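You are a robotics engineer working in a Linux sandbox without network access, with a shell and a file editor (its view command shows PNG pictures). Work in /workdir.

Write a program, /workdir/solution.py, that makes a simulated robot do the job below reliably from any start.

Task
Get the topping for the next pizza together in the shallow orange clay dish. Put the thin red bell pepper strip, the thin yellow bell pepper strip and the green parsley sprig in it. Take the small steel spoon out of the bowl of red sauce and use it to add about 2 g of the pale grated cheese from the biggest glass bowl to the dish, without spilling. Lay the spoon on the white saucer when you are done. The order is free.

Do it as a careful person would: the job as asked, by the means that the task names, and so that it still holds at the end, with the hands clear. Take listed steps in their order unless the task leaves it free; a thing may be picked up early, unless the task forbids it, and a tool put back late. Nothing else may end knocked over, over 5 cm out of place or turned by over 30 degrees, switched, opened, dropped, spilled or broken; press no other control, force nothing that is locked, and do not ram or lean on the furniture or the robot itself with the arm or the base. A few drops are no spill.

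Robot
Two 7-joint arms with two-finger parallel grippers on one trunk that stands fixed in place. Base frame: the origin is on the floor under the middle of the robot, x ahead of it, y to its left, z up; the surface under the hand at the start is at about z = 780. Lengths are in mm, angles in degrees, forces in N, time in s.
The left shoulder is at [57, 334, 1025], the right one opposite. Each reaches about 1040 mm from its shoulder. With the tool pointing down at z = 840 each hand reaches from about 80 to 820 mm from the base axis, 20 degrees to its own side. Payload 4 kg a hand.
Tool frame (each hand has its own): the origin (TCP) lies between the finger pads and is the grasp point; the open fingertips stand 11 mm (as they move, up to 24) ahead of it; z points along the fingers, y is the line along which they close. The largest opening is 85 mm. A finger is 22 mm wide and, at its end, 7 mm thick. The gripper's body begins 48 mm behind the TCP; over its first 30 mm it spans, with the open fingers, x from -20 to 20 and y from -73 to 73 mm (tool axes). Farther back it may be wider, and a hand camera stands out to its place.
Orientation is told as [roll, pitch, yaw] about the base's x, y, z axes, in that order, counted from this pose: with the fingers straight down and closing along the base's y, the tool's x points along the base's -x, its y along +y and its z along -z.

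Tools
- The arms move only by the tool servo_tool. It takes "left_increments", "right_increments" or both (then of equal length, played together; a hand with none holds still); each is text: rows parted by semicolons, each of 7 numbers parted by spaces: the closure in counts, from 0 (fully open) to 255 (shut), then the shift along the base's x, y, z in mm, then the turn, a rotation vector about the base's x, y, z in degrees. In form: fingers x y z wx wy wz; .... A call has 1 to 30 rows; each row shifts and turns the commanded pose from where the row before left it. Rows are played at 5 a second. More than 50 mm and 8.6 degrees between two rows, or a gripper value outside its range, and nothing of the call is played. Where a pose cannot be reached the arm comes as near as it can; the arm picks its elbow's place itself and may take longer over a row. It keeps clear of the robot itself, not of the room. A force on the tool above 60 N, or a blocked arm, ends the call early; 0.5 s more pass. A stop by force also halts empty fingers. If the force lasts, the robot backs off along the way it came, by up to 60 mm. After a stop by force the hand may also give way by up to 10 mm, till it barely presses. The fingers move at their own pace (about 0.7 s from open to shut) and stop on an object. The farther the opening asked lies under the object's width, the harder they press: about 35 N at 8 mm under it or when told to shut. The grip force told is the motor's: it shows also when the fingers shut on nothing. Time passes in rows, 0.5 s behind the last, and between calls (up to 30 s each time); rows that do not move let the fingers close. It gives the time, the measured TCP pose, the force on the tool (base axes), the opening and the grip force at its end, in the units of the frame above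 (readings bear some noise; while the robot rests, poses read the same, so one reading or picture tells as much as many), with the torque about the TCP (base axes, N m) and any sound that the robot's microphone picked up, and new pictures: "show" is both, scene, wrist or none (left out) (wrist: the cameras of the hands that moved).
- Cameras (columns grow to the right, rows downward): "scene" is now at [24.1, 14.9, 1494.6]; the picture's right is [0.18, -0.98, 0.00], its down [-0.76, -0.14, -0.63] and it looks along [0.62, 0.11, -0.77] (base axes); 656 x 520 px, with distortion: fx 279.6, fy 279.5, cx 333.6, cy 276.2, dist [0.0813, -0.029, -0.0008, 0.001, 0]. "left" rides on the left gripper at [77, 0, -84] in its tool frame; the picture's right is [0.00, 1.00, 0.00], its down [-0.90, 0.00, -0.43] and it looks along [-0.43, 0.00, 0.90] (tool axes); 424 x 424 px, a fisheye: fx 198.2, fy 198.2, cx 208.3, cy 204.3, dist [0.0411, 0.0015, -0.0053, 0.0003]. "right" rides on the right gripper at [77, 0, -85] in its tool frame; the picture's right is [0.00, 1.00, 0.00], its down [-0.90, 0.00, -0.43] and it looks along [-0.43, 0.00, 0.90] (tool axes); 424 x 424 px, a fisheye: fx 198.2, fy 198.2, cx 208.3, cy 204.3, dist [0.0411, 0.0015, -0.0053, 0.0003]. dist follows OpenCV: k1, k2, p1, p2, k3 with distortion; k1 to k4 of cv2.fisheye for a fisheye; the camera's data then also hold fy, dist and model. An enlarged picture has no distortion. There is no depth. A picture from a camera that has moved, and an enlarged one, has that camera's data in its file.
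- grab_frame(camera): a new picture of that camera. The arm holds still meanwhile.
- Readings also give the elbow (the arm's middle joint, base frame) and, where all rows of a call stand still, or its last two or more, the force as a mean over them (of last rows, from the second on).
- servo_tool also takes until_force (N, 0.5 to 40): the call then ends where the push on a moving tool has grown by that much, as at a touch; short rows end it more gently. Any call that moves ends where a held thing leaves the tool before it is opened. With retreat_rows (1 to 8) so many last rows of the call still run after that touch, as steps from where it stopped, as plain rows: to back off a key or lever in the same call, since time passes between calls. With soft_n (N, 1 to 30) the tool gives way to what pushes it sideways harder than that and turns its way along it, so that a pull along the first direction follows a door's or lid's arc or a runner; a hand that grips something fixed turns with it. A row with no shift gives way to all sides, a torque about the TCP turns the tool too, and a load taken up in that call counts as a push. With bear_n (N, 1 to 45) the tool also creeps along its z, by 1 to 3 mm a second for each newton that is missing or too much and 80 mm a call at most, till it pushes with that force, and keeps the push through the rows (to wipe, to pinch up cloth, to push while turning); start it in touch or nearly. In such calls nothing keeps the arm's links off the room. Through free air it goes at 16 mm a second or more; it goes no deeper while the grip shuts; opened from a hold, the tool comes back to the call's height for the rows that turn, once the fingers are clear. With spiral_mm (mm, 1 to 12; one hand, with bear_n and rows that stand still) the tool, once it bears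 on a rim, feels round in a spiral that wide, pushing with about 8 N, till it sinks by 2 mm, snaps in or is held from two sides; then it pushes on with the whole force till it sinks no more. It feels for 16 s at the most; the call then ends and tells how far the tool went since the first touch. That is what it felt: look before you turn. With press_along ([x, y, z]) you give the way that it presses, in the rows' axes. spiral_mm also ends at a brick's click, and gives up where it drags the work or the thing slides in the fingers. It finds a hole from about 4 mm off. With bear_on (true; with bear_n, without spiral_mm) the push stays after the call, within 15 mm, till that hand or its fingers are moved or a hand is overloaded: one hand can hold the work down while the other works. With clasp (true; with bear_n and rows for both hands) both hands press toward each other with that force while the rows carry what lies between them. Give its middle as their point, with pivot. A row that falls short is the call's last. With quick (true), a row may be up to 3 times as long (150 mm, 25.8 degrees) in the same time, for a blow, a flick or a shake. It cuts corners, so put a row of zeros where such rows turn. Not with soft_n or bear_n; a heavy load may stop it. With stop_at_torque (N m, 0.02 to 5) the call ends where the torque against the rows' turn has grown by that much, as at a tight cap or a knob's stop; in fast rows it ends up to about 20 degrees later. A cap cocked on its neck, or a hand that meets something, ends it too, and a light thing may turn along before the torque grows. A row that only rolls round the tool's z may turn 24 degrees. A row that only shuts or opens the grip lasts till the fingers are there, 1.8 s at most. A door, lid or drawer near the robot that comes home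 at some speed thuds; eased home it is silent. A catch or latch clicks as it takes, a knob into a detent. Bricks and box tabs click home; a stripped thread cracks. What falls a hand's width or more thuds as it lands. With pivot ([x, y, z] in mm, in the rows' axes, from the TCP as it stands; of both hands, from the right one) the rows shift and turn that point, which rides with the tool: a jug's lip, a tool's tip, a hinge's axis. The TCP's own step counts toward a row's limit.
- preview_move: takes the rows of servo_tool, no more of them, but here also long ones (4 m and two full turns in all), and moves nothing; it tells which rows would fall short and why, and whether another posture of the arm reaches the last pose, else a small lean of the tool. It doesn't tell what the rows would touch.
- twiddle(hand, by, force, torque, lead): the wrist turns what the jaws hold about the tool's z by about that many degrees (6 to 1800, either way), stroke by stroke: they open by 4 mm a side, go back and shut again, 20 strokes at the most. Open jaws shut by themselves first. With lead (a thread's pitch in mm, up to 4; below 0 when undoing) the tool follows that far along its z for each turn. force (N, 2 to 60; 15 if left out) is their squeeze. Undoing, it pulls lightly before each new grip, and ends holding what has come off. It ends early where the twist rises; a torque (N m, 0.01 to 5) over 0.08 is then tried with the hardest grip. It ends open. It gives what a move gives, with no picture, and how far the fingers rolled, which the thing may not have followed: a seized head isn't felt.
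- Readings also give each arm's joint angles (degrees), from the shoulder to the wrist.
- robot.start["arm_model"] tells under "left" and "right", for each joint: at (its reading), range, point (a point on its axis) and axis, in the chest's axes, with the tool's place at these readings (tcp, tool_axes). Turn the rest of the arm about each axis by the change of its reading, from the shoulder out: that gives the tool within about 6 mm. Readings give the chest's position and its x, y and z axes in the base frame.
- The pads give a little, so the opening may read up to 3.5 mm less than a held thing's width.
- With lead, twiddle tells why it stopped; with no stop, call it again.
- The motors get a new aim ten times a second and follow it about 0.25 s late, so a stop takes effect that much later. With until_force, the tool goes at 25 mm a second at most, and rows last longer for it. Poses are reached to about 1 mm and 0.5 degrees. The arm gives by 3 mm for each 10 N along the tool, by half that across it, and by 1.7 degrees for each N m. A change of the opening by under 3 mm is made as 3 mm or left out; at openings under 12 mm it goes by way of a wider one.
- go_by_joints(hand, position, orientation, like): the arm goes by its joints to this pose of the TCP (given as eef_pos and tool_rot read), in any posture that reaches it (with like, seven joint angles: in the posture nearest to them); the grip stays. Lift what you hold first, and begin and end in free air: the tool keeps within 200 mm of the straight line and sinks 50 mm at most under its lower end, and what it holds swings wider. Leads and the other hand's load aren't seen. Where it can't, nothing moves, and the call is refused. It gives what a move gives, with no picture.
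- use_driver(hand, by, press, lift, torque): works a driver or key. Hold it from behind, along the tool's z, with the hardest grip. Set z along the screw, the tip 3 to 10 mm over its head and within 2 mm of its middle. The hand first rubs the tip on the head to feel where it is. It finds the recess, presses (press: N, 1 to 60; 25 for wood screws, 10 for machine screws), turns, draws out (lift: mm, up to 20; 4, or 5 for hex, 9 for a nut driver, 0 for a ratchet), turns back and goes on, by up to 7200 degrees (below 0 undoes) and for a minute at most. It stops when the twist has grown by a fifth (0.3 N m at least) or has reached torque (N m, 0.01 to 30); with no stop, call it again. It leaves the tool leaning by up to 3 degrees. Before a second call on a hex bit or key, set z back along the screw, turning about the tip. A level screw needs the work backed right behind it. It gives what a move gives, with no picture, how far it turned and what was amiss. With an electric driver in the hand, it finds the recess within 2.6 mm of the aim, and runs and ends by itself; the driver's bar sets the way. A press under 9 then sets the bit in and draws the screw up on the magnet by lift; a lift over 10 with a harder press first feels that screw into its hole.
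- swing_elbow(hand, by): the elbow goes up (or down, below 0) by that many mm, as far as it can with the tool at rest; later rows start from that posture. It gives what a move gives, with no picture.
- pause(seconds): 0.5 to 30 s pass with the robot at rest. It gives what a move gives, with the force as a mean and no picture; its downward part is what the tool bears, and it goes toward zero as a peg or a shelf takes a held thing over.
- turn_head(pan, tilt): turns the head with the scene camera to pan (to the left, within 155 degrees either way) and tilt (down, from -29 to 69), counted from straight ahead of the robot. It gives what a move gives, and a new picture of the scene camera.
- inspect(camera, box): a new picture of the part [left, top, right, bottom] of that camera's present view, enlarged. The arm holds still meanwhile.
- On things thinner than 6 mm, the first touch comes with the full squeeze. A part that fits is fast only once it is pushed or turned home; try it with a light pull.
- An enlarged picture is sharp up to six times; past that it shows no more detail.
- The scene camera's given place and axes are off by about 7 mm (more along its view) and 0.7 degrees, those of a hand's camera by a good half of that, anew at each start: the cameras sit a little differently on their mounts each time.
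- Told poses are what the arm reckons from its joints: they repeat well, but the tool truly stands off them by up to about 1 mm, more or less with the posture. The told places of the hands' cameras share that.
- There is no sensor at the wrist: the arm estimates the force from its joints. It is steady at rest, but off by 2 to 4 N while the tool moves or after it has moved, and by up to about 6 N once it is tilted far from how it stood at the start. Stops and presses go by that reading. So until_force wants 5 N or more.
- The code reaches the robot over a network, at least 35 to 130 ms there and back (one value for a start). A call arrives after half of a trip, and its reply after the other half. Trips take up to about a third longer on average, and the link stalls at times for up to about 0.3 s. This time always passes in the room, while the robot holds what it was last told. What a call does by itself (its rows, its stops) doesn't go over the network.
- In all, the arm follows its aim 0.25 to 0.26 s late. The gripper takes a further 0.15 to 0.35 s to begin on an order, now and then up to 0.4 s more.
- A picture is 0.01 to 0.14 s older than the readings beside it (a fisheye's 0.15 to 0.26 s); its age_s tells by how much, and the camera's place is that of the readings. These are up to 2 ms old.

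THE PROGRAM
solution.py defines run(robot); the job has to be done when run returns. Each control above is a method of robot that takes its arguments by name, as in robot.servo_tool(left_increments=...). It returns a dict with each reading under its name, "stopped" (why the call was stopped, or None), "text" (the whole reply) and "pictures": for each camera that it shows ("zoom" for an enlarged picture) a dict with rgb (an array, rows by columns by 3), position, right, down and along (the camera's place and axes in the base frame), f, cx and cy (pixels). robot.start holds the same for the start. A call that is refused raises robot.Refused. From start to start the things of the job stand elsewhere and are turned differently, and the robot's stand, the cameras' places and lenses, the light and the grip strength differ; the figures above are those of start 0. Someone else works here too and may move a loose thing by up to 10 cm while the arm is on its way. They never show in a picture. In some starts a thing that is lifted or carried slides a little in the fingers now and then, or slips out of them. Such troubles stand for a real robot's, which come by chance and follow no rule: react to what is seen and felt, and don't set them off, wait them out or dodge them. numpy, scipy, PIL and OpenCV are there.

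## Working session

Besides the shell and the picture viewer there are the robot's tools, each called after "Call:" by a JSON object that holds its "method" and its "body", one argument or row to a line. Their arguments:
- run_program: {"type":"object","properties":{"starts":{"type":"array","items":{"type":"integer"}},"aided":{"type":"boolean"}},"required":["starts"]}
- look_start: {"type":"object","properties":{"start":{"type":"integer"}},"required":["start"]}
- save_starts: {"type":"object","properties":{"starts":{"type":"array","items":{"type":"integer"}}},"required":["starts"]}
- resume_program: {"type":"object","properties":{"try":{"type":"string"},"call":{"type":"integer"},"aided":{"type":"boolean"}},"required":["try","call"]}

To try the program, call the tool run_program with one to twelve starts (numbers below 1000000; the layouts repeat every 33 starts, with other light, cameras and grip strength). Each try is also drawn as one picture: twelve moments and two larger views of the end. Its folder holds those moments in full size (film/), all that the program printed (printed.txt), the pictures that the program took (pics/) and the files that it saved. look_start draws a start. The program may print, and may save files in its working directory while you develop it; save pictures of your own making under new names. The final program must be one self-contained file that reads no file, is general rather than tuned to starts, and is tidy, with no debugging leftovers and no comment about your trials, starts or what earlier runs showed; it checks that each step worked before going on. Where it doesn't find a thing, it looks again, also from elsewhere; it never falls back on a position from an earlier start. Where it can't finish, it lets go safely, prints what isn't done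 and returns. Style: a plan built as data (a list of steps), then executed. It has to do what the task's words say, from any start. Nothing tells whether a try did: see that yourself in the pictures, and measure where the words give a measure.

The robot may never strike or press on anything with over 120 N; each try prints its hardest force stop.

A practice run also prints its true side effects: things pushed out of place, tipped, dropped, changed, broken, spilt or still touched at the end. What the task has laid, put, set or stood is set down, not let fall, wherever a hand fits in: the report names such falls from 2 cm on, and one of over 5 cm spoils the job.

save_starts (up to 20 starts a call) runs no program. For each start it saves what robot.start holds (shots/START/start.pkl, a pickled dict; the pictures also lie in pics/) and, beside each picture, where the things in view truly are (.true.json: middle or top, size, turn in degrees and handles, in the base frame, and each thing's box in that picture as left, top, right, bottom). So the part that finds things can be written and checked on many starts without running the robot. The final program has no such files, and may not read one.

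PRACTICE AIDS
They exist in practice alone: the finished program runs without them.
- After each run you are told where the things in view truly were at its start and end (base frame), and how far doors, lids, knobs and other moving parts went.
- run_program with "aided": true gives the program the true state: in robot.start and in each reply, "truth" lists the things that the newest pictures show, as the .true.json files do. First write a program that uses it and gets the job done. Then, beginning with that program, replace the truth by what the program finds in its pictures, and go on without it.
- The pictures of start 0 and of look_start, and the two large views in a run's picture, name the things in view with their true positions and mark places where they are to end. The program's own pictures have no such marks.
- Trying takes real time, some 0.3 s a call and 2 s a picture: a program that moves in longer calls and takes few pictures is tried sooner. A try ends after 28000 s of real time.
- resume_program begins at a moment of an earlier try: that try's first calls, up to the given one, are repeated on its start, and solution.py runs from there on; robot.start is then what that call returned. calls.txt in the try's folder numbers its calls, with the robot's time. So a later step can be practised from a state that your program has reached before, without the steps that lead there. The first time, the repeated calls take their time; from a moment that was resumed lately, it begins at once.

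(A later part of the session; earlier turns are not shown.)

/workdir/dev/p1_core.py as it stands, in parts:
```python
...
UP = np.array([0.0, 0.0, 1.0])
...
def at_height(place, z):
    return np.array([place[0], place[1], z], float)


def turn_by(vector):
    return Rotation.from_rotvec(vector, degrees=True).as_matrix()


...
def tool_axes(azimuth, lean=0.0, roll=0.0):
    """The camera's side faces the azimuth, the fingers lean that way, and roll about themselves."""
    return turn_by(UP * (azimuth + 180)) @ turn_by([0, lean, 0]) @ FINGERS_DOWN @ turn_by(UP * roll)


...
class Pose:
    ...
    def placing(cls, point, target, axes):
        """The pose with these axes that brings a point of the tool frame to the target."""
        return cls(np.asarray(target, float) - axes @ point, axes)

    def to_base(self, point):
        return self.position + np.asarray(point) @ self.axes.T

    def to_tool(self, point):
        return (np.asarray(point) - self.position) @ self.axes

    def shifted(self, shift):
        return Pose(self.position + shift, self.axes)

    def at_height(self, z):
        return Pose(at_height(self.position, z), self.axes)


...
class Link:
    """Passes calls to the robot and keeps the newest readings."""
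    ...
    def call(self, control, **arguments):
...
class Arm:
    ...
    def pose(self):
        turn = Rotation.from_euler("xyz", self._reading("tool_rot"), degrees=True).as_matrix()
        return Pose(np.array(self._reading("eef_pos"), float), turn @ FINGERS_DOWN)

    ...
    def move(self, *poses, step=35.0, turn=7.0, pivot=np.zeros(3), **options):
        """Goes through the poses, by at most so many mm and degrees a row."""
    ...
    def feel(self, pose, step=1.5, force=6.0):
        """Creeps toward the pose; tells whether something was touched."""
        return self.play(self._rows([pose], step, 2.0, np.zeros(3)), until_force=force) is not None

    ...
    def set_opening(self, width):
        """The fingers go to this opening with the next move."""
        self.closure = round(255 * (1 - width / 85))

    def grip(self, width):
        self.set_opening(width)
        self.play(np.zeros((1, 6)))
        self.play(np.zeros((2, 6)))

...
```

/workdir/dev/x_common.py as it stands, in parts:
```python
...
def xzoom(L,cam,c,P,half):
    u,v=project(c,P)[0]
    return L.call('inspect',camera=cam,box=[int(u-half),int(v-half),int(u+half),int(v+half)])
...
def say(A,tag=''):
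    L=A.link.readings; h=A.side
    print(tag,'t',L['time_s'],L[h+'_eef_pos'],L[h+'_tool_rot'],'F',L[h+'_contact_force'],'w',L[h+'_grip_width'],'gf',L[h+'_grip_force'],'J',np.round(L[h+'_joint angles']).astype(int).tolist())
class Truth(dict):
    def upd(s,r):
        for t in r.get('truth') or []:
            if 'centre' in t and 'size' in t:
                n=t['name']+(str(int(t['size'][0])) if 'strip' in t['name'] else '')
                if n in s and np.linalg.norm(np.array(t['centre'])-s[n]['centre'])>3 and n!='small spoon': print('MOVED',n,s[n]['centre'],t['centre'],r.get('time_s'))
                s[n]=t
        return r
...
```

```bash
cd /workdir && ls && ls dev && cat dev/p1_core.py && cat dev/x_common.py
```

```text
dev
last.sh
mont.py
pics
runs
shots
solution.py
start0
summ.py
tri.py
base.py
e1.py
e10.py
e11.py
e12.py
e13.py
e14.py
e15.py
e16.py
e2.py
e3.py
e4.py
e5.py
e6.py
e7.py
e8.py
e9.py
kin.py
p1_core.py
x_common.py
"""Gathers a pizza topping in the clay dish: 2 g of cheese by spoon, two pepper strips and parsley.

Lengths are in mm, angles in degrees, places in the robot's base frame.
"""
import math
from dataclasses import dataclass

import cv2
import numpy as np
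from scipy.spatial.transform import Rotation

UP = np.array([0.0, 0.0, 1.0])
FINGERS_DOWN = np.diag([-1.0, 1.0, -1.0])


class Setback(Exception):
    """A step did not go as it should; it may be tried again."""


# ---------------------------------------------------------------- geometry

def heading(azimuth):
    return np.array([math.cos(math.radians(azimuth)), math.sin(math.radians(azimuth)), 0.0])


def bearing(vector):
    return math.degrees(math.atan2(vector[1], vector[0]))


def at_height(place, z):
    return np.array([place[0], place[1], z], float)


def turn_by(vector):
    return Rotation.from_rotvec(vector, degrees=True).as_matrix()


def turn_between(first, second):
    return Rotation.from_matrix(second @ first.T).as_rotvec(degrees=True)


def tool_axes(azimuth, lean=0.0, roll=0.0):
    """The camera's side faces the azimuth, the fingers lean that way, and roll about themselves."""
    return turn_by(UP * (azimuth + 180)) @ turn_by([0, lean, 0]) @ FINGERS_DOWN @ turn_by(UP * roll)


@dataclass
class Pose:
    position: np.ndarray
    axes: np.ndarray

    @classmethod
    def placing(cls, point, target, axes):
        """The pose with these axes that brings a point of the tool frame to the target."""
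        return cls(np.asarray(target, float) - axes @ point, axes)

    def to_base(self, point):
        return self.position + np.asarray(point) @ self.axes.T

    def to_tool(self, point):
        return (np.asarray(point) - self.position) @ self.axes

    def shifted(self, shift):
        return Pose(self.position + shift, self.axes)

    def at_height(self, z):
        return Pose(at_height(self.position, z), self.axes)


# ---------------------------------------------------------------- arms

class Linkage:
    """Foretells an arm's joint angles: the servo moves the joints as little as it can."""

    def __init__(self, start, side):
        model, chest = start["arm_model"][side], np.array(start["chest position"])
        axes = np.array(start["chest axes"])
        self.home, self.limits = np.array(model["at"]), np.array(model["range"])
        self.points = chest + np.array(model["point"]) @ axes
        self.hinges = np.array(model["axis"]) @ axes
        self.tool = Pose(chest + np.array(model["tcp"]) @ axes, (np.array(model["tool_axes"]) @ axes).T)

    def _chain(self, joints):
        turn, shift, hinges, points = np.eye(3), np.zeros(3), [], []
        turns = turn_by(self.hinges * (joints - self.home)[:, None])
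        for hinge, point, own in zip(self.hinges, self.points, turns):
            hinges.append(turn @ hinge)
            points.append(turn @ point + shift)
            shift, turn = shift + turn @ (point - own @ point), turn @ own
        return Pose(turn @ self.tool.position + shift, turn @ self.tool.axes), np.array(hinges), np.array(points)

    def follow(self, joints, poses):
        """The joints at the last pose, and the least room to a limit or a straight wrist on the way."""
        joints, room = np.array(joints, float), math.inf
        for pose in poses:
            for _ in range(5):
                tool, hinges, points = self._chain(joints)
                miss = np.r_[(pose.position - tool.position) / 1000, np.radians(turn_between(tool.axes, pose.axes))]
                if np.linalg.norm(miss) < 0.002:
                    break
                rates = np.vstack([np.cross(hinges, tool.position - points).T / 1000, hinges.T])
                joints += np.degrees(rates.T @ np.linalg.solve(rates @ rates.T + 1e-4 * np.eye(6), miss))
            else:
                return joints, -90.0
            room = min(room, np.min(joints - self.limits[:, 0]), np.min(self.limits[:, 1] - joints),
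                       joints[5], (points[3, 2] - 900) / 4)
        return joints, room


class Link:
    """Passes calls to the robot and keeps the newest readings."""

    def __init__(self, robot):
        self.robot, self.readings = robot, robot.start

    def call(self, control, **arguments):
        try:
            reply = getattr(self.robot, control)(**arguments)
        except self.robot.Refused as refusal:
            raise Setback(f"{control} was refused: {refusal}") from None
        if "left_eef_pos" in reply:
            self.readings = reply
        return reply


class Arm:
    def __init__(self, link, side):
        self.link, self.side = link, side
        self.sign = 1 if side == "left" else -1
        self.linkage = Linkage(link.robot.start, side)
        self.closure = 0

    def _reading(self, name):
        return self.link.readings[f"{self.side}_{name}"]

    @property
    def pose(self):
        turn = Rotation.from_euler("xyz", self._reading("tool_rot"), degrees=True).as_matrix()
        return Pose(np.array(self._reading("eef_pos"), float), turn @ FINGERS_DOWN)

    @property
    def joints(self):
        return np.array(self._reading("joint angles"))

    @property
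    def width(self):
        return self._reading("grip_width")

    @property
    def squeeze(self):
        return self._reading("grip_force")

    def _swing_and_yaw(self, axes):
        """Splits an orientation; the yaw is counted within the range that this wrist can turn through."""
        turn = axes @ FINGERS_DOWN
        _, _, z, w = Rotation.from_matrix(turn).as_quat()
        middle = 115 * self.sign
        yaw = (2 * math.degrees(math.atan2(z, w)) - middle + 180) % 360 - 180 + middle
        return np.r_[turn_between(turn_by(UP * yaw), turn)[:2], yaw]

    def _between(self, first, poses, step, turn, pivot=np.zeros(3)):
        """Poses in even steps, with the pivot (tool frame) on straight lines."""
        steps = []
        for pose in poses:
            here, there = first.to_base(pivot), pose.to_base(pivot)
            angles, change = self._swing_and_yaw(first.axes), self._swing_and_yaw(pose.axes)
            change -= angles
            count = max(1, math.ceil(np.linalg.norm(there - here) / step), math.ceil(np.linalg.norm(change) / turn))
            for share in np.arange(1, count + 1) / count:
                x, y, yaw = angles + share * change
                axes = turn_by([x, y, 0]) @ turn_by(UP * yaw) @ FINGERS_DOWN
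                steps.append(Pose.placing(pivot, here + share * (there - here), axes))
            first = pose
        return steps

    def posture(self, pose):
        """The joints at this pose with the elbow up and out, as it comes there from the start."""
        yaw = self._swing_and_yaw(pose.axes)[2]
        upright = Pose(pose.position - 310 * (pose.axes[:, 2] + UP), turn_by(UP * yaw) @ FINGERS_DOWN)
        return self.linkage.follow(self.linkage.home, self._between(self.linkage.tool, [upright, pose], 40, 10))[0]

    def room(self, poses):
        """How far from its limits the arm stays through these poses."""
        steps = poses[:1] + self._between(poses[0], poses[1:], 40, 10)
        return self.linkage.follow(self.posture(poses[0]), steps)[1]

    def play(self, rows, **options):
        """Plays rows of shift and turn; tells why they were stopped, or None."""
        for first in range(0, len(rows), 30):
            text = "; ".join(f"{self.closure} " + " ".join(f"{value:.3f}" for value in row)
                             for row in rows[first:first + 30])
            stopped = self.link.call("servo_tool", **{f"{self.side}_increments": text}, **options)["stopped"]
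            if stopped:
                return stopped
        return None

    def _rows(self, poses, step, turn, pivot):
        steps = [self.pose] + self._between(self.pose, poses, step, turn, pivot)
        return [np.r_[second.position - first.position, turn_between(first.axes, second.axes)]
                for first, second in zip(steps, steps[1:])]

    def move(self, *poses, step=35.0, turn=7.0, pivot=np.zeros(3), **options):
        """Goes through the poses, by at most so many mm and degrees a row."""
        stopped = self.play(self._rows(poses, step, turn, pivot), **options)
        if stopped:
            raise Setback(f"the {self.side} arm was {stopped}")
        if (np.linalg.norm(self.pose.position - poses[-1].position) > 5
                or np.linalg.norm(turn_between(self.pose.axes, poses[-1].axes)) > 3):
            raise Setback(f"the {self.side} arm fell short of its aim")

    def feel(self, pose, step=1.5, force=6.0):
        """Creeps toward the pose; tells whether something was touched."""
        return self.play(self._rows([pose], step, 2.0, np.zeros(3)), until_force=force) is not None

    def shift(self, shift):
        self.play([np.r_[shift, 0, 0, 0]])

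    def set_opening(self, width):
        """The fingers go to this opening with the next move."""
        self.closure = round(255 * (1 - width / 85))

    def grip(self, width):
        self.set_opening(width)
        self.play(np.zeros((1, 6)))
        self.play(np.zeros((2, 6)))

    def settle_elbow(self):
        """Undoes the elbow's drift; the hand has to be well clear of everything."""
        pose = self.pose
        posture = self.posture(pose)
        if np.abs(posture - self.joints).max() > 20:
            self.link.call("go_by_joints", hand=self.side, position=pose.position.tolist(),
                           orientation=self._reading("tool_rot"), like=posture.tolist())

# ---- experiment helpers
C_TOOL=np.array([31.5,0,72.7])
def project(c,P):
    d=np.atleast_2d(np.array(P,float))-c['position']
    x,y,z=d@c['right'],d@c['down'],d@c['along']
    m=c.get('model'); k=c.get('dist')
    if m=='fisheye':
        r=np.hypot(x,y)+1e-9; t=np.arctan2(r,z); td=t*(1+k[0]*t**2+k[1]*t**4+k[2]*t**6+k[3]*t**8)
        a,b=x/r*td,y/r*td
    else:
        a,b=x/z,y/z
        if k is not None:
            r2=a*a+b*b; f=1+k[0]*r2+k[1]*r2**2+k[4]*r2**3
            a,b=a*f+2*k[2]*a*b+k[3]*(r2+2*a*a),b*f+k[2]*(r2+2*b*b)+2*k[3]*a*b
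    return np.stack([c['cx']+c['f']*a,c['cy']+c.get('fy',c['f'])*b],-1)
def xzoom(L,cam,c,P,half):
    u,v=project(c,P)[0]
    return L.call('inspect',camera=cam,box=[int(u-half),int(v-half),int(u+half),int(v+half)])
def sp(c,az,h,z,t,roll=0): return Pose.placing(C_TOOL,at_height(c,z)+h*heading(az),tool_axes(az,54-t,roll))
def say(A,tag=''):
    L=A.link.readings; h=A.side
    print(tag,'t',L['time_s'],L[h+'_eef_pos'],L[h+'_tool_rot'],'F',L[h+'_contact_force'],'w',L[h+'_grip_width'],'gf',L[h+'_grip_force'],'J',np.round(L[h+'_joint angles']).astype(int).tolist())
class Truth(dict):
    def upd(s,r):
        for t in r.get('truth') or []:
            if 'centre' in t and 'size' in t:
                n=t['name']+(str(int(t['size'][0])) if 'strip' in t['name'] else '')
                if n in s and np.linalg.norm(np.array(t['centre'])-s[n]['centre'])>3 and n!='small spoon': print('MOVED',n,s[n]['centre'],t['centre'],r.get('time_s'))
                s[n]=t
        return r
def xgrasp(L,A,T):
    az=-54; u=heading(az); R=tool_axes(az,30); A.set_opening(28)
    for k in range(2):
        end=at_height(T['pizza sauce bowl']['centre'],0)+[-36.4,50.9,830.7]
        g=Pose.placing(np.array([0,0,24.]),end+16*u+[0,0,-10.7],R)
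        if k==0: A.move(A.pose.at_height(1000),g.shifted(-110*R[:,2]).at_height(1000))
        A.move(g.shifted(-(110,50)[k]*R[:,2]),show='wrist'); T.upd(L.readings)
    A.move(g.shifted(-20*R[:,2]),step=10); A.feel(g,5,8); A.grip(0); say(A,'grip')
    A.move(g.shifted(25*UP),step=5); A.move(g.shifted(110*UP),step=15)
```

```bash
cd /workdir && cat /tmp/grasp.py && cat dev/e16.py && cat last.sh summ.py mont.py
```

```text
import pickle,itertools
exec(open('/workdir/dev/p1_core.py').read())
def spoon_axes(az,pitch,roll=0): return turn_by(UP*az)@turn_by([0,pitch,0])@turn_by([roll,0,0])   # columns a,s,n
def fingers(w):
    P=[]
    for back,lo,hi,hx in [(0,0,7,11),(6,0,8,11),(13,0,10,11),(20,0,12,11),(26,0,13,11),(38,0,20,14),(53,0,36,18),(70,0,50,18),(87,0,60,20)]:
        for sg in (1,-1):
            for y in (lo,(lo+hi)/2,hi):
                for x in np.linspace(-hx,hx,9): P.append((x,sg*(w/2+y),24.2-back))
    return np.array(P)
def clear(P):
    r=np.hypot(P[:,0],P[:,1]); ro=43-np.clip(818-P[:,2],0,40)*0.12
    d=np.hypot(np.maximum(np.maximum(r-ro,ro-3-r),0),np.maximum(P[:,2]-818,0))
    return d.min()
S=spoon_axes(0,24); end=np.array([-63,0,830.0])
for rho in (0,25,35,45,55):
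  for beta in (20,36,50):
    best=None
    for ov,x0 in itertools.product(np.arange(10,28,.5),(-4,0,4,7)):
        b=math.radians(beta)
        # tool axes in the handle frame for an edge grip
        T=np.array([[math.sin(b),0,math.cos(b)],[0,-1,0],[math.cos(b),0,-math.sin(b)]])
        R=spoon_axes(0,24,-rho)@T
        g=Pose.placing(np.array([x0,0,24.2]),end+ov*S[:,0],R)
        if x0-ov*math.sin(b)<-13: continue
        P=g.to_base(fingers(15)); c=min(clear(P),clear(g.to_base(fingers(3))))
        if c>=2.5 and (best is None or ov>best[0]): best=(ov,x0,round(c,1),P[np.hypot(P[:,0],P[:,1])>80,2].min().round(),round(bearing(R[:,2])),round(np.linalg.det(R)))
    print(rho,beta,best)
def run(robot):
    L=Link(robot); A=Arm(L,'left'); B=Arm(L,'right'); T=Truth(); T.upd(robot.start)
    B.move(Pose(np.array([420,-520,1050.]),FINGERS_DOWN))
    T.upd(L.call('turn_head',pan=0,tilt=55))
    for k in range(3):
        try: xgrasp(L,A,T); break
        except Setback as e:
            print(e); say(A,'lost'); print(L.readings['text']); A.set_opening(28); A.move(A.pose.shifted(40*UP),show='wrist'); T.upd(L.readings); print(T['small spoon'])
            xzoom(L,'left',L.readings['pictures']['left'],T['small spoon']['centre'],60); return
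    c=T['grated cheese bowl']['centre']; d=T['clay dish']['centre']
    for k in range(40):
        try: A.move(sp((c,d)[k%2],-92,0,870,0),step=15,turn=4,show='wrist')
        except Setback as e: print(e); return
        T.upd(L.readings); t=T['small spoon']
        print(k,L.readings['time_s'],A.width,A.squeeze,A.pose.to_tool(t['centre']).round(0),t['yaw'],t['tilt'])
        if k%4==0: L.call('inspect',camera='left',box=[168,150,258,240])
#!/bin/bash
# montage of the pictures of the newest run
d=$(ls -d runs/* | sort | tail -1); echo $d
python3 mont.py /tmp/m.png ${1:-4} ${2:-480} $(ls $d/pics/*.png | grep -v /000_ | grep -E "${3:-.}" | tail -${4:-16})
import json,glob,pickle,numpy as np
for s in range(20):
    T={}
    for c in ['scene','left','right']:
        for t in json.load(open(f'shots/{s}/pics/000_{c}.true.json'))['things']:
            if 'centre' in t: T[(t['name'],tuple(t['centre']))]=t
    st=pickle.load(open(f'shots/{s}/start.pkl','rb'))
    print('==',s,st['left_eef_pos'],st['right_eef_pos'],st.get('chest position'),st.get('head pan, tilt'))
    for (n,c),t in sorted(T.items()):
        if n in('bell pepper strip','clay dish','parsley sprig','small spoon','grated cheese bowl','saucer','pizza sauce bowl'):
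            print('  ',n,[int(x) for x in c],[int(x) for x in t['size']],t['yaw'],t['tilt'],t['foot_top_z'])
import sys
from PIL import Image, ImageDraw
out,cols,size=sys.argv[1],int(sys.argv[2]),int(sys.argv[3])
fs=sys.argv[4:]
ims=[]
for f in fs:
    m=Image.open(f).convert('RGB'); k=size/max(m.size); m=m.resize((int(m.size[0]*k),int(m.size[1]*k)),Image.LANCZOS)
    ImageDraw.Draw(m).text((3,3),'/'.join(f.split('/')[-3:]).replace('/pics',''),fill=(0,255,255)); ims.append(m)
h=max(m.size[1] for m in ims)
W=Image.new('RGB',(size*min(cols,len(ims)),h*((len(ims)+cols-1)//cols)))
for i,m in enumerate(ims): W.paste(m,((i%cols)*size,(i//cols)*h))
W.save(out)
```

View /workdir/start0/pics/000_scene.png

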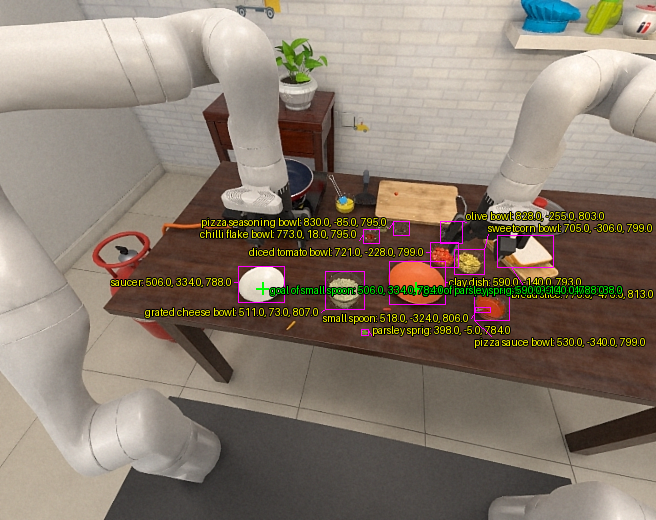

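```bash
cd /workdir && ls runs && ls runs/017_start1 runs/017_start1/pics | head -80 && cat dev/e15.py && python3 summ.py | head -60
```

```text
002_start0
003_start0
004_start0
005_start0
006_start0
007_start0
008_start0
009_start0
010_start0
011_start0
012_start0
013_start0
014_start0
015_start0
016_start0
017_start1
017_start2
017_start3
017_start4
017_start5
017_start6
018_start4
018_start5
018_start6
018_start7
018_start8
018_start9
019_start1
019_start10
019_start11
019_start4
019_start6
019_start9
runs/017_start1:
calls.txt
film
film.png
pics
printed.txt
solution.py

runs/017_start1/pics:
000_left.json
000_left.png
000_right.json
000_right.png
000_scene.json
000_scene.png
004_scene.json
004_scene.png
005_zoom.json
005_zoom.png
006_zoom.json
006_zoom.png
007_zoom.json
007_zoom.png
009_left.json
009_left.png
010_zoom.json
010_zoom.png
013_left.json
013_left.png
014_zoom.json
014_zoom.png
015_left.json
015_left.png
016_zoom.json
016_zoom.png
022_left.json
022_left.png
023_zoom.json
023_zoom.png
024_left.json
024_left.png
030_zoom.json
030_zoom.png
035_left.json
035_left.png
036_zoom.json
036_zoom.png
037_left.json
037_left.png
043_zoom.json
043_zoom.png
048_left.json
048_left.png
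050_zoom.json
050_zoom.png
051_left.json
051_left.png
056_zoom.json
056_zoom.png
061_left.json
061_left.png
062_zoom.json
062_zoom.png
063_left.json
063_left.png
068_zoom.json
068_zoom.png
072_left.json
072_left.png
073_zoom.json
073_zoom.png
074_left.json
074_left.png
079_zoom.json
079_zoom.png
083_left.json
083_left.png
084_zoom.json
084_zoom.png
def run(robot):
    L=Link(robot); A=Arm(L,'left'); B=Arm(L,'right'); T=Truth(); T.upd(robot.start)
    rng=np.random.default_rng(int(abs(robot.start['left_eef_pos'][0]*1000+robot.start['right_eef_pos'][1]*10)))
    B.move(Pose(np.array([420,-520,1050.]),FINGERS_DOWN)); A.move(Pose(np.array([420,520,1050.]),FINGERS_DOWN))
    c=T.upd(L.call('turn_head',pan=0,tilt=55))['pictures']['scene']
    for y in (330,0,-330):
        u,v=project(c,[520,y,780])[0]
        robot.inspect(camera='scene',box=[int(u-90),int(v-72),int(u+90),int(v+72)])
    xgrasp(L,A,T)
    dx=T['pizza sauce bowl']['centre'][0]-530; d=np.array(T['clay dish']['centre'][:2])
    spots=[(x+dx,y) for x in (395,465) for y in range(-200,331,70)]
    spots=[d+[25,0],d-[25,0]]+[q for q in spots if all(np.linalg.norm(np.array(q)-t['centre'][:2])>35+t['size'][0]/2 for t in T.values() if t['size'][0]<200)]
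    best=lambda f:max(range(-115,-60,10),key=lambda az:A.room(f(az)))
    for k,q in enumerate(spots[:8]):
        c=T['grated cheese bowl']['centre']
        az=best(lambda az:[sp(c,az,-50,900,45),sp(c,az,0,810,45),sp(c,az,23,848,0)])
        A.move(sp(c,az,-50,900,45),show='wrist'); T.upd(L.readings); c=T['grated cheese bowl']['centre']; say(A,'pre')
        A.settle_elbow(); say(A,'settled')
        zc,ln,step=[(810,16,3),(810,16,6),(807,16,3),(807,16,6),(812,22,4)][rng.integers(5)]; h1=21; te=24
        A.move(sp(c,az,h1-ln-6,830,45),pivot=C_TOOL)
        A.move(*[sp(c,az,*w) for w in [(h1-ln-6,zc+14,45),(h1-ln,zc+3,42),(h1-ln/2,zc,35),(h1,zc+1,te+4)]],step=step,turn=step/2,pivot=C_TOOL); say(A,'deep')
        A.move(*[sp(c,az,*w) for w in [(h1+2,zc+10,te),(h1+2,830,14),(h1+2,848,0),(25,885,0)]],step=6,turn=3,pivot=C_TOOL)
        print('SCOOP',k,zc,ln,step,'w',A.width); L.call('inspect',camera='left',box=[168,140,248,220])
        if A.width<4: return
        az=best(lambda az:[sp(q,az,0,870,0),sp(q,az,0,815,8),sp(q,az,0,815,8,-80),sp(q,az,-50,880,45)])
        A.move(sp(q,az,0,880,0),sp(q,az,0,815,5),step=15,turn=3,pivot=C_TOOL)
        A.move(*[sp(q,az,0,812,10,-p) for p in range(20,91,10)],sp(q,az,0,870,10,-60),step=12,turn=6,pivot=C_TOOL)
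        A.move(sp(q,az,-55,880,45),show='wrist'); say(A,'dumped'); T.upd(L.readings)
        xzoom(L,'left',L.readings['pictures']['left'],[*(np.array(q)-10*heading(az)[:2]),782],55)
== 0 [413.4, 201.1, 1080.1] [500.6, -213.3, 1038.4] [-0.0, 0.0, 1024.9] [10.5, 50.7]
   bell pepper strip [384, 206, 782] [32, 6, 5] -28.0 0 [780.0, 785.0]
   bell pepper strip [486, -59, 782] [23, 6, 5] 100.0 0 [780.0, 785.0]
   clay dish [590, -140, 793] [168, 164, 26] -90.0 0 [780.0, 806.0]
   grated cheese bowl [511, 73, 807] [111, 108, 53] -55.0 0 [780.0, 833.0]
   parsley sprig [398, -5, 784] [16, 18, 8] -61.0 0 [780.0, 788.0]
   pizza sauce bowl [530, -340, 799] [86, 84, 38] 90.0 0 [780.0, 818.0]
   saucer [506, 334, 788] [140, 136, 17] 150.0 0 [780.0, 797.0]
   small spoon [518, -324, 806] [96, 24, 12] 126.0 24 [781.0, 831.0]
== 1 [442.7, 124.2, 1037.9] [418.2, -192.4, 1106.6] [-0.2, -0.0, 1024.6] [-3.4, 51.7]
   bell pepper strip [427, 167, 782] [32, 6, 5] -54.0 0 [780.0, 785.0]
   clay dish [590, -90, 793] [168, 164, 26] -90.0 0 [780.0, 806.0]
   grated cheese bowl [543, 85, 807] [111, 108, 53] 29.0 0 [780.0, 833.0]
   parsley sprig [376, -378, 784] [16, 18, 8] 85.0 0 [780.0, 788.0]
   pizza sauce bowl [530, -290, 799] [86, 84, 38] 90.0 0 [780.0, 818.0]
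   saucer [593, 351, 788] [140, 136, 17] -158.0 0 [780.0, 797.0]
   small spoon [518, -274, 806] [96, 24, 12] 126.0 24 [781.0, 831.0]
== 2 [421.4, 184.0, 1103.7] [463.6, -283.3, 1078.6] [0.1, 0.1, 1024.7] [-2.8, 57.1]
   bell pepper strip [368, -265, 782] [23, 6, 5] 72.0 0 [780.0, 785.0]
   bell pepper strip [546, 175, 782] [32, 6, 5] -69.0 0 [780.0, 785.0]
   clay dish [576, -133, 793] [168, 164, 26] 1.0 0 [780.0, 806.0]
   grated cheese bowl [604, 85, 807] [111, 108, 53] -84.0 0 [780.0, 833.0]
   parsley sprig [390, -73, 784] [16, 18, 8] 133.0 0 [780.0, 788.0]
   pizza sauce bowl [530, -340, 799] [86, 84, 38] 90.0 0 [780.0, 818.0]
   saucer [548, 376, 788] [140, 136, 17] 111.0 0 [780.0, 797.0]
   small spoon [518, -324, 806] [96, 24, 12] 126.0 24 [781.0, 831.0]
== 3 [374.3, 27.2, 1044.4] [458.3, -293.0, 1080.3] [-0.2, 0.1, 1024.8] [-12.0, 55.7]
   bell pepper strip [384, -79, 782] [32, 6, 5] -46.0 0 [780.0, 785.0]
   bell pepper strip [390, -300, 782] [23, 6, 5] -91.0 0 [780.0, 785.0]
   clay dish [540, -140, 793] [168, 164, 26] -90.0 0 [780.0, 806.0]
   grated cheese bowl [462, 107, 807] [111, 108, 53] -136.0 0 [780.0, 833.0]
   parsley sprig [409, -398, 784] [16, 18, 8] 177.0 0 [780.0, 788.0]
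   pizza sauce bowl [480, -340, 799] [86, 84, 38] 90.0 0 [780.0, 818.0]
   saucer [502, 292, 788] [140, 136, 17] -155.0 0 [780.0, 797.0]
   small spoon [468, -324, 806] [96, 24, 12] 126.0 24 [781.0, 831.0]
== 4 [441.5, 127.7, 1071.3] [522.9, -379.5, 1038.5] [-0.0, -0.3, 1024.9] [-0.5, 47.4]
   bell pepper strip [440, -44, 782] [23, 6, 5] 68.0 0 [780.0, 785.0]
   clay dish [640, -140, 793] [168, 164, 26] -90.0 0 [780.0, 806.0]
   grated cheese bowl [579, 46, 807] [111, 108, 53] -93.0 0 [780.0, 833.0]
   parsley sprig [513, -439, 784] [16, 18, 8] 106.0 0 [780.0, 788.0]
   pizza sauce bowl [580, -340, 799] [86, 84, 38] 90.0 0 [780.0, 818.0]
   saucer [535, 317, 788] [140, 136, 17] -4.0 0 [780.0, 797.0]
   small spoon [568, -324, 806] [96, 24, 12] 126.0 24 [781.0, 831.0]
== 5 [441.9, 128.1, 1100.6] [479.4, -256.2, 1061.1] [-0.1, -0.2, 1024.8] [10.7, 62.4]
   bell pepper strip [363, -85, 782] [23, 6, 5] 178.0 0 [780.0, 785.0]
   clay dish [528, -110, 793] [168, 164, 26] -91.0 0 [780.0, 806.0]
   grated cheese bowl [546, 86, 807] [111, 108, 53] 39.0 0 [780.0, 833.0]
   parsley sprig [320, -266, 784] [16, 18, 8] -150.0 0 [780.0, 788.0]
   pizza sauce bowl [480, -290, 799] [86, 84, 38] 90.0 0 [780.0, 818.0]
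   saucer [408, 289, 788] [140, 136, 17] 77.0 0 [780.0, 797.0]
   small spoon [468, -274, 806] [96, 24, 12] 126.0 24 [781.0, 831.0]
== 6 [451.0, 88.3, 1057.4] [494.3, -227.4, 1044.5] [0.1, -0.0, 1024.8] [-11.8, 55.4]
   bell pepper strip [399, 124, 782] [23, 6, 5] -156.0 0 [780.0, 785.0]
   bell pepper strip [412, 222, 782] [32, 6, 5] 74.0 0 [780.0, 785.0]
   clay dish [473, -159, 793] [168, 164, 26] 18.0 0 [780.0, 806.0]
   grated cheese bowl [593, 35, 807] [111, 108, 53] 43.0 0 [780.0, 833.0]
   parsley sprig [379, -381, 784] [16, 18, 8] 146.0 0 [780.0, 788.0]
   pizza sauce bowl [530, -340, 799] [86, 84, 38] 90.0 0 [780.0, 818.0]
   saucer [570, 236, 788] [140, 136, 17] 135.0 0 [780.0, 797.0]
   small spoon [518, -324, 806] [96, 24, 12] 126.0 24 [781.0, 831.0]Exception ignored on flushing sys.stdout:
BrokenPipeError: [Errno 32] Broken pipe
```

```bash
cd /workdir && cat > dev/x_face.py <<'EOF'

def spoon_axes(az,pitch,roll=0): return turn_by(UP*az)@turn_by([0,pitch,0])@turn_by([roll,0,0])
def hand_on_spoon(beta):
    b=math.radians(beta)
    return turn_by([-90,0,0])@np.array([[math.sin(b),0,math.cos(b)],[0,-1,0],[math.cos(b),0,-math.sin(b)]])
def fgrasp(L,A,T,beta=36,x0=7,ov=18.5,roll=45,op=15):
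    az=-54; S=spoon_axes(az,24); R=spoon_axes(az,24,roll)@hand_on_spoon(beta); A.set_opening(op)
    for k in range(2):
        end=at_height(T['pizza sauce bowl']['centre'],0)+[-36.4,50.9,830.0]
        g=Pose.placing(np.array([x0,0,24.2]),end+ov*S[:,0],R)
        if k==0: A.move(A.pose.at_height(1000),g.shifted(-110*R[:,2]).at_height(1000))
        A.move(g.shifted(-(110,50)[k]*R[:,2]),show='wrist'); T.upd(L.readings)
    A.move(g.shifted(-25*R[:,2]),step=10); print('touched',A.feel(g,5,8)); say(A,'open')
    return g
def spoon_in_tool(A,T):
    t=T['small spoon']; return A.pose.to_tool(t['centre']).round(1),t['yaw'],t['tilt']
EOF
cat > dev/e17.py <<'EOF'
def run(robot):
    L=Link(robot); A=Arm(L,'left'); B=Arm(L,'right'); T=Truth(); T.upd(robot.start)
    B.move(Pose(np.array([420,-520,1050.]),tool_axes(120)))
    sc=T.upd(L.call('turn_head',pan=0,tilt=55))['pictures']['scene']
    k=int(round(abs(robot.start['left_eef_pos'][0]*10)))%2
    beta,x0,ov=[(36,7,18.5),(20,-4,20)][k]; print('beta',beta)
    g=fgrasp(L,A,T,beta,x0,ov)
    L.call('inspect',camera='left',box=[148,170,268,290]); xzoom(L,'scene',sc,g.to_base([0,0,24]),30)
    A.grip(0); say(A,'grip'); print(L.readings['text'][-300:])
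    L.call('inspect',camera='left',box=[148,170,268,290]); xzoom(L,'scene',sc,g.to_base([0,0,24]),30)
    A.move(g.shifted(25*UP),step=5); A.move(g.shifted(110*UP),step=15,show='both'); T.upd(L.readings); say(A,'lifted'); print(spoon_in_tool(A,T))
    H=hand_on_spoon(beta); C=np.array([x0,0,24.2])+H.T@np.array([78-ov,0,-8])
    c=T['grated cheese bowl']['centre']
    for t,roll in [(24,45),(24,0),(10,0),(0,0),(-10,0)]:
        p=Pose.placing(C,at_height(c,920),spoon_axes(-90+beta,t,roll)@H)
        A.move(p,pivot=C,show='both'); T.upd(L.readings); say(A,f'{t} {roll}'); print(spoon_in_tool(A,T),C)
        if t==0:
            L.call('inspect',camera='left',box=[148,130,268,250]); xzoom(L,'scene',sc,p.to_base(C*0.7),36)
EOF
cat dev/p1_core.py dev/x_common.py dev/x_face.py dev/e17.py > solution.py; python3 - <<'EOF'
import pickle
for s in range(12):
    st=pickle.load(open(f'/workdir/shots/{s}/start.pkl','rb')); print(s,int(round(abs(st['left_eef_pos'][0]*10)))%2,end='; ')
EOF
```

```text
0 0; 1 1; 2 0; 3 1; 4 1; 5 1; 6 0; 7 1; 8 0; 9 1; 10 1; 11 1; 
```

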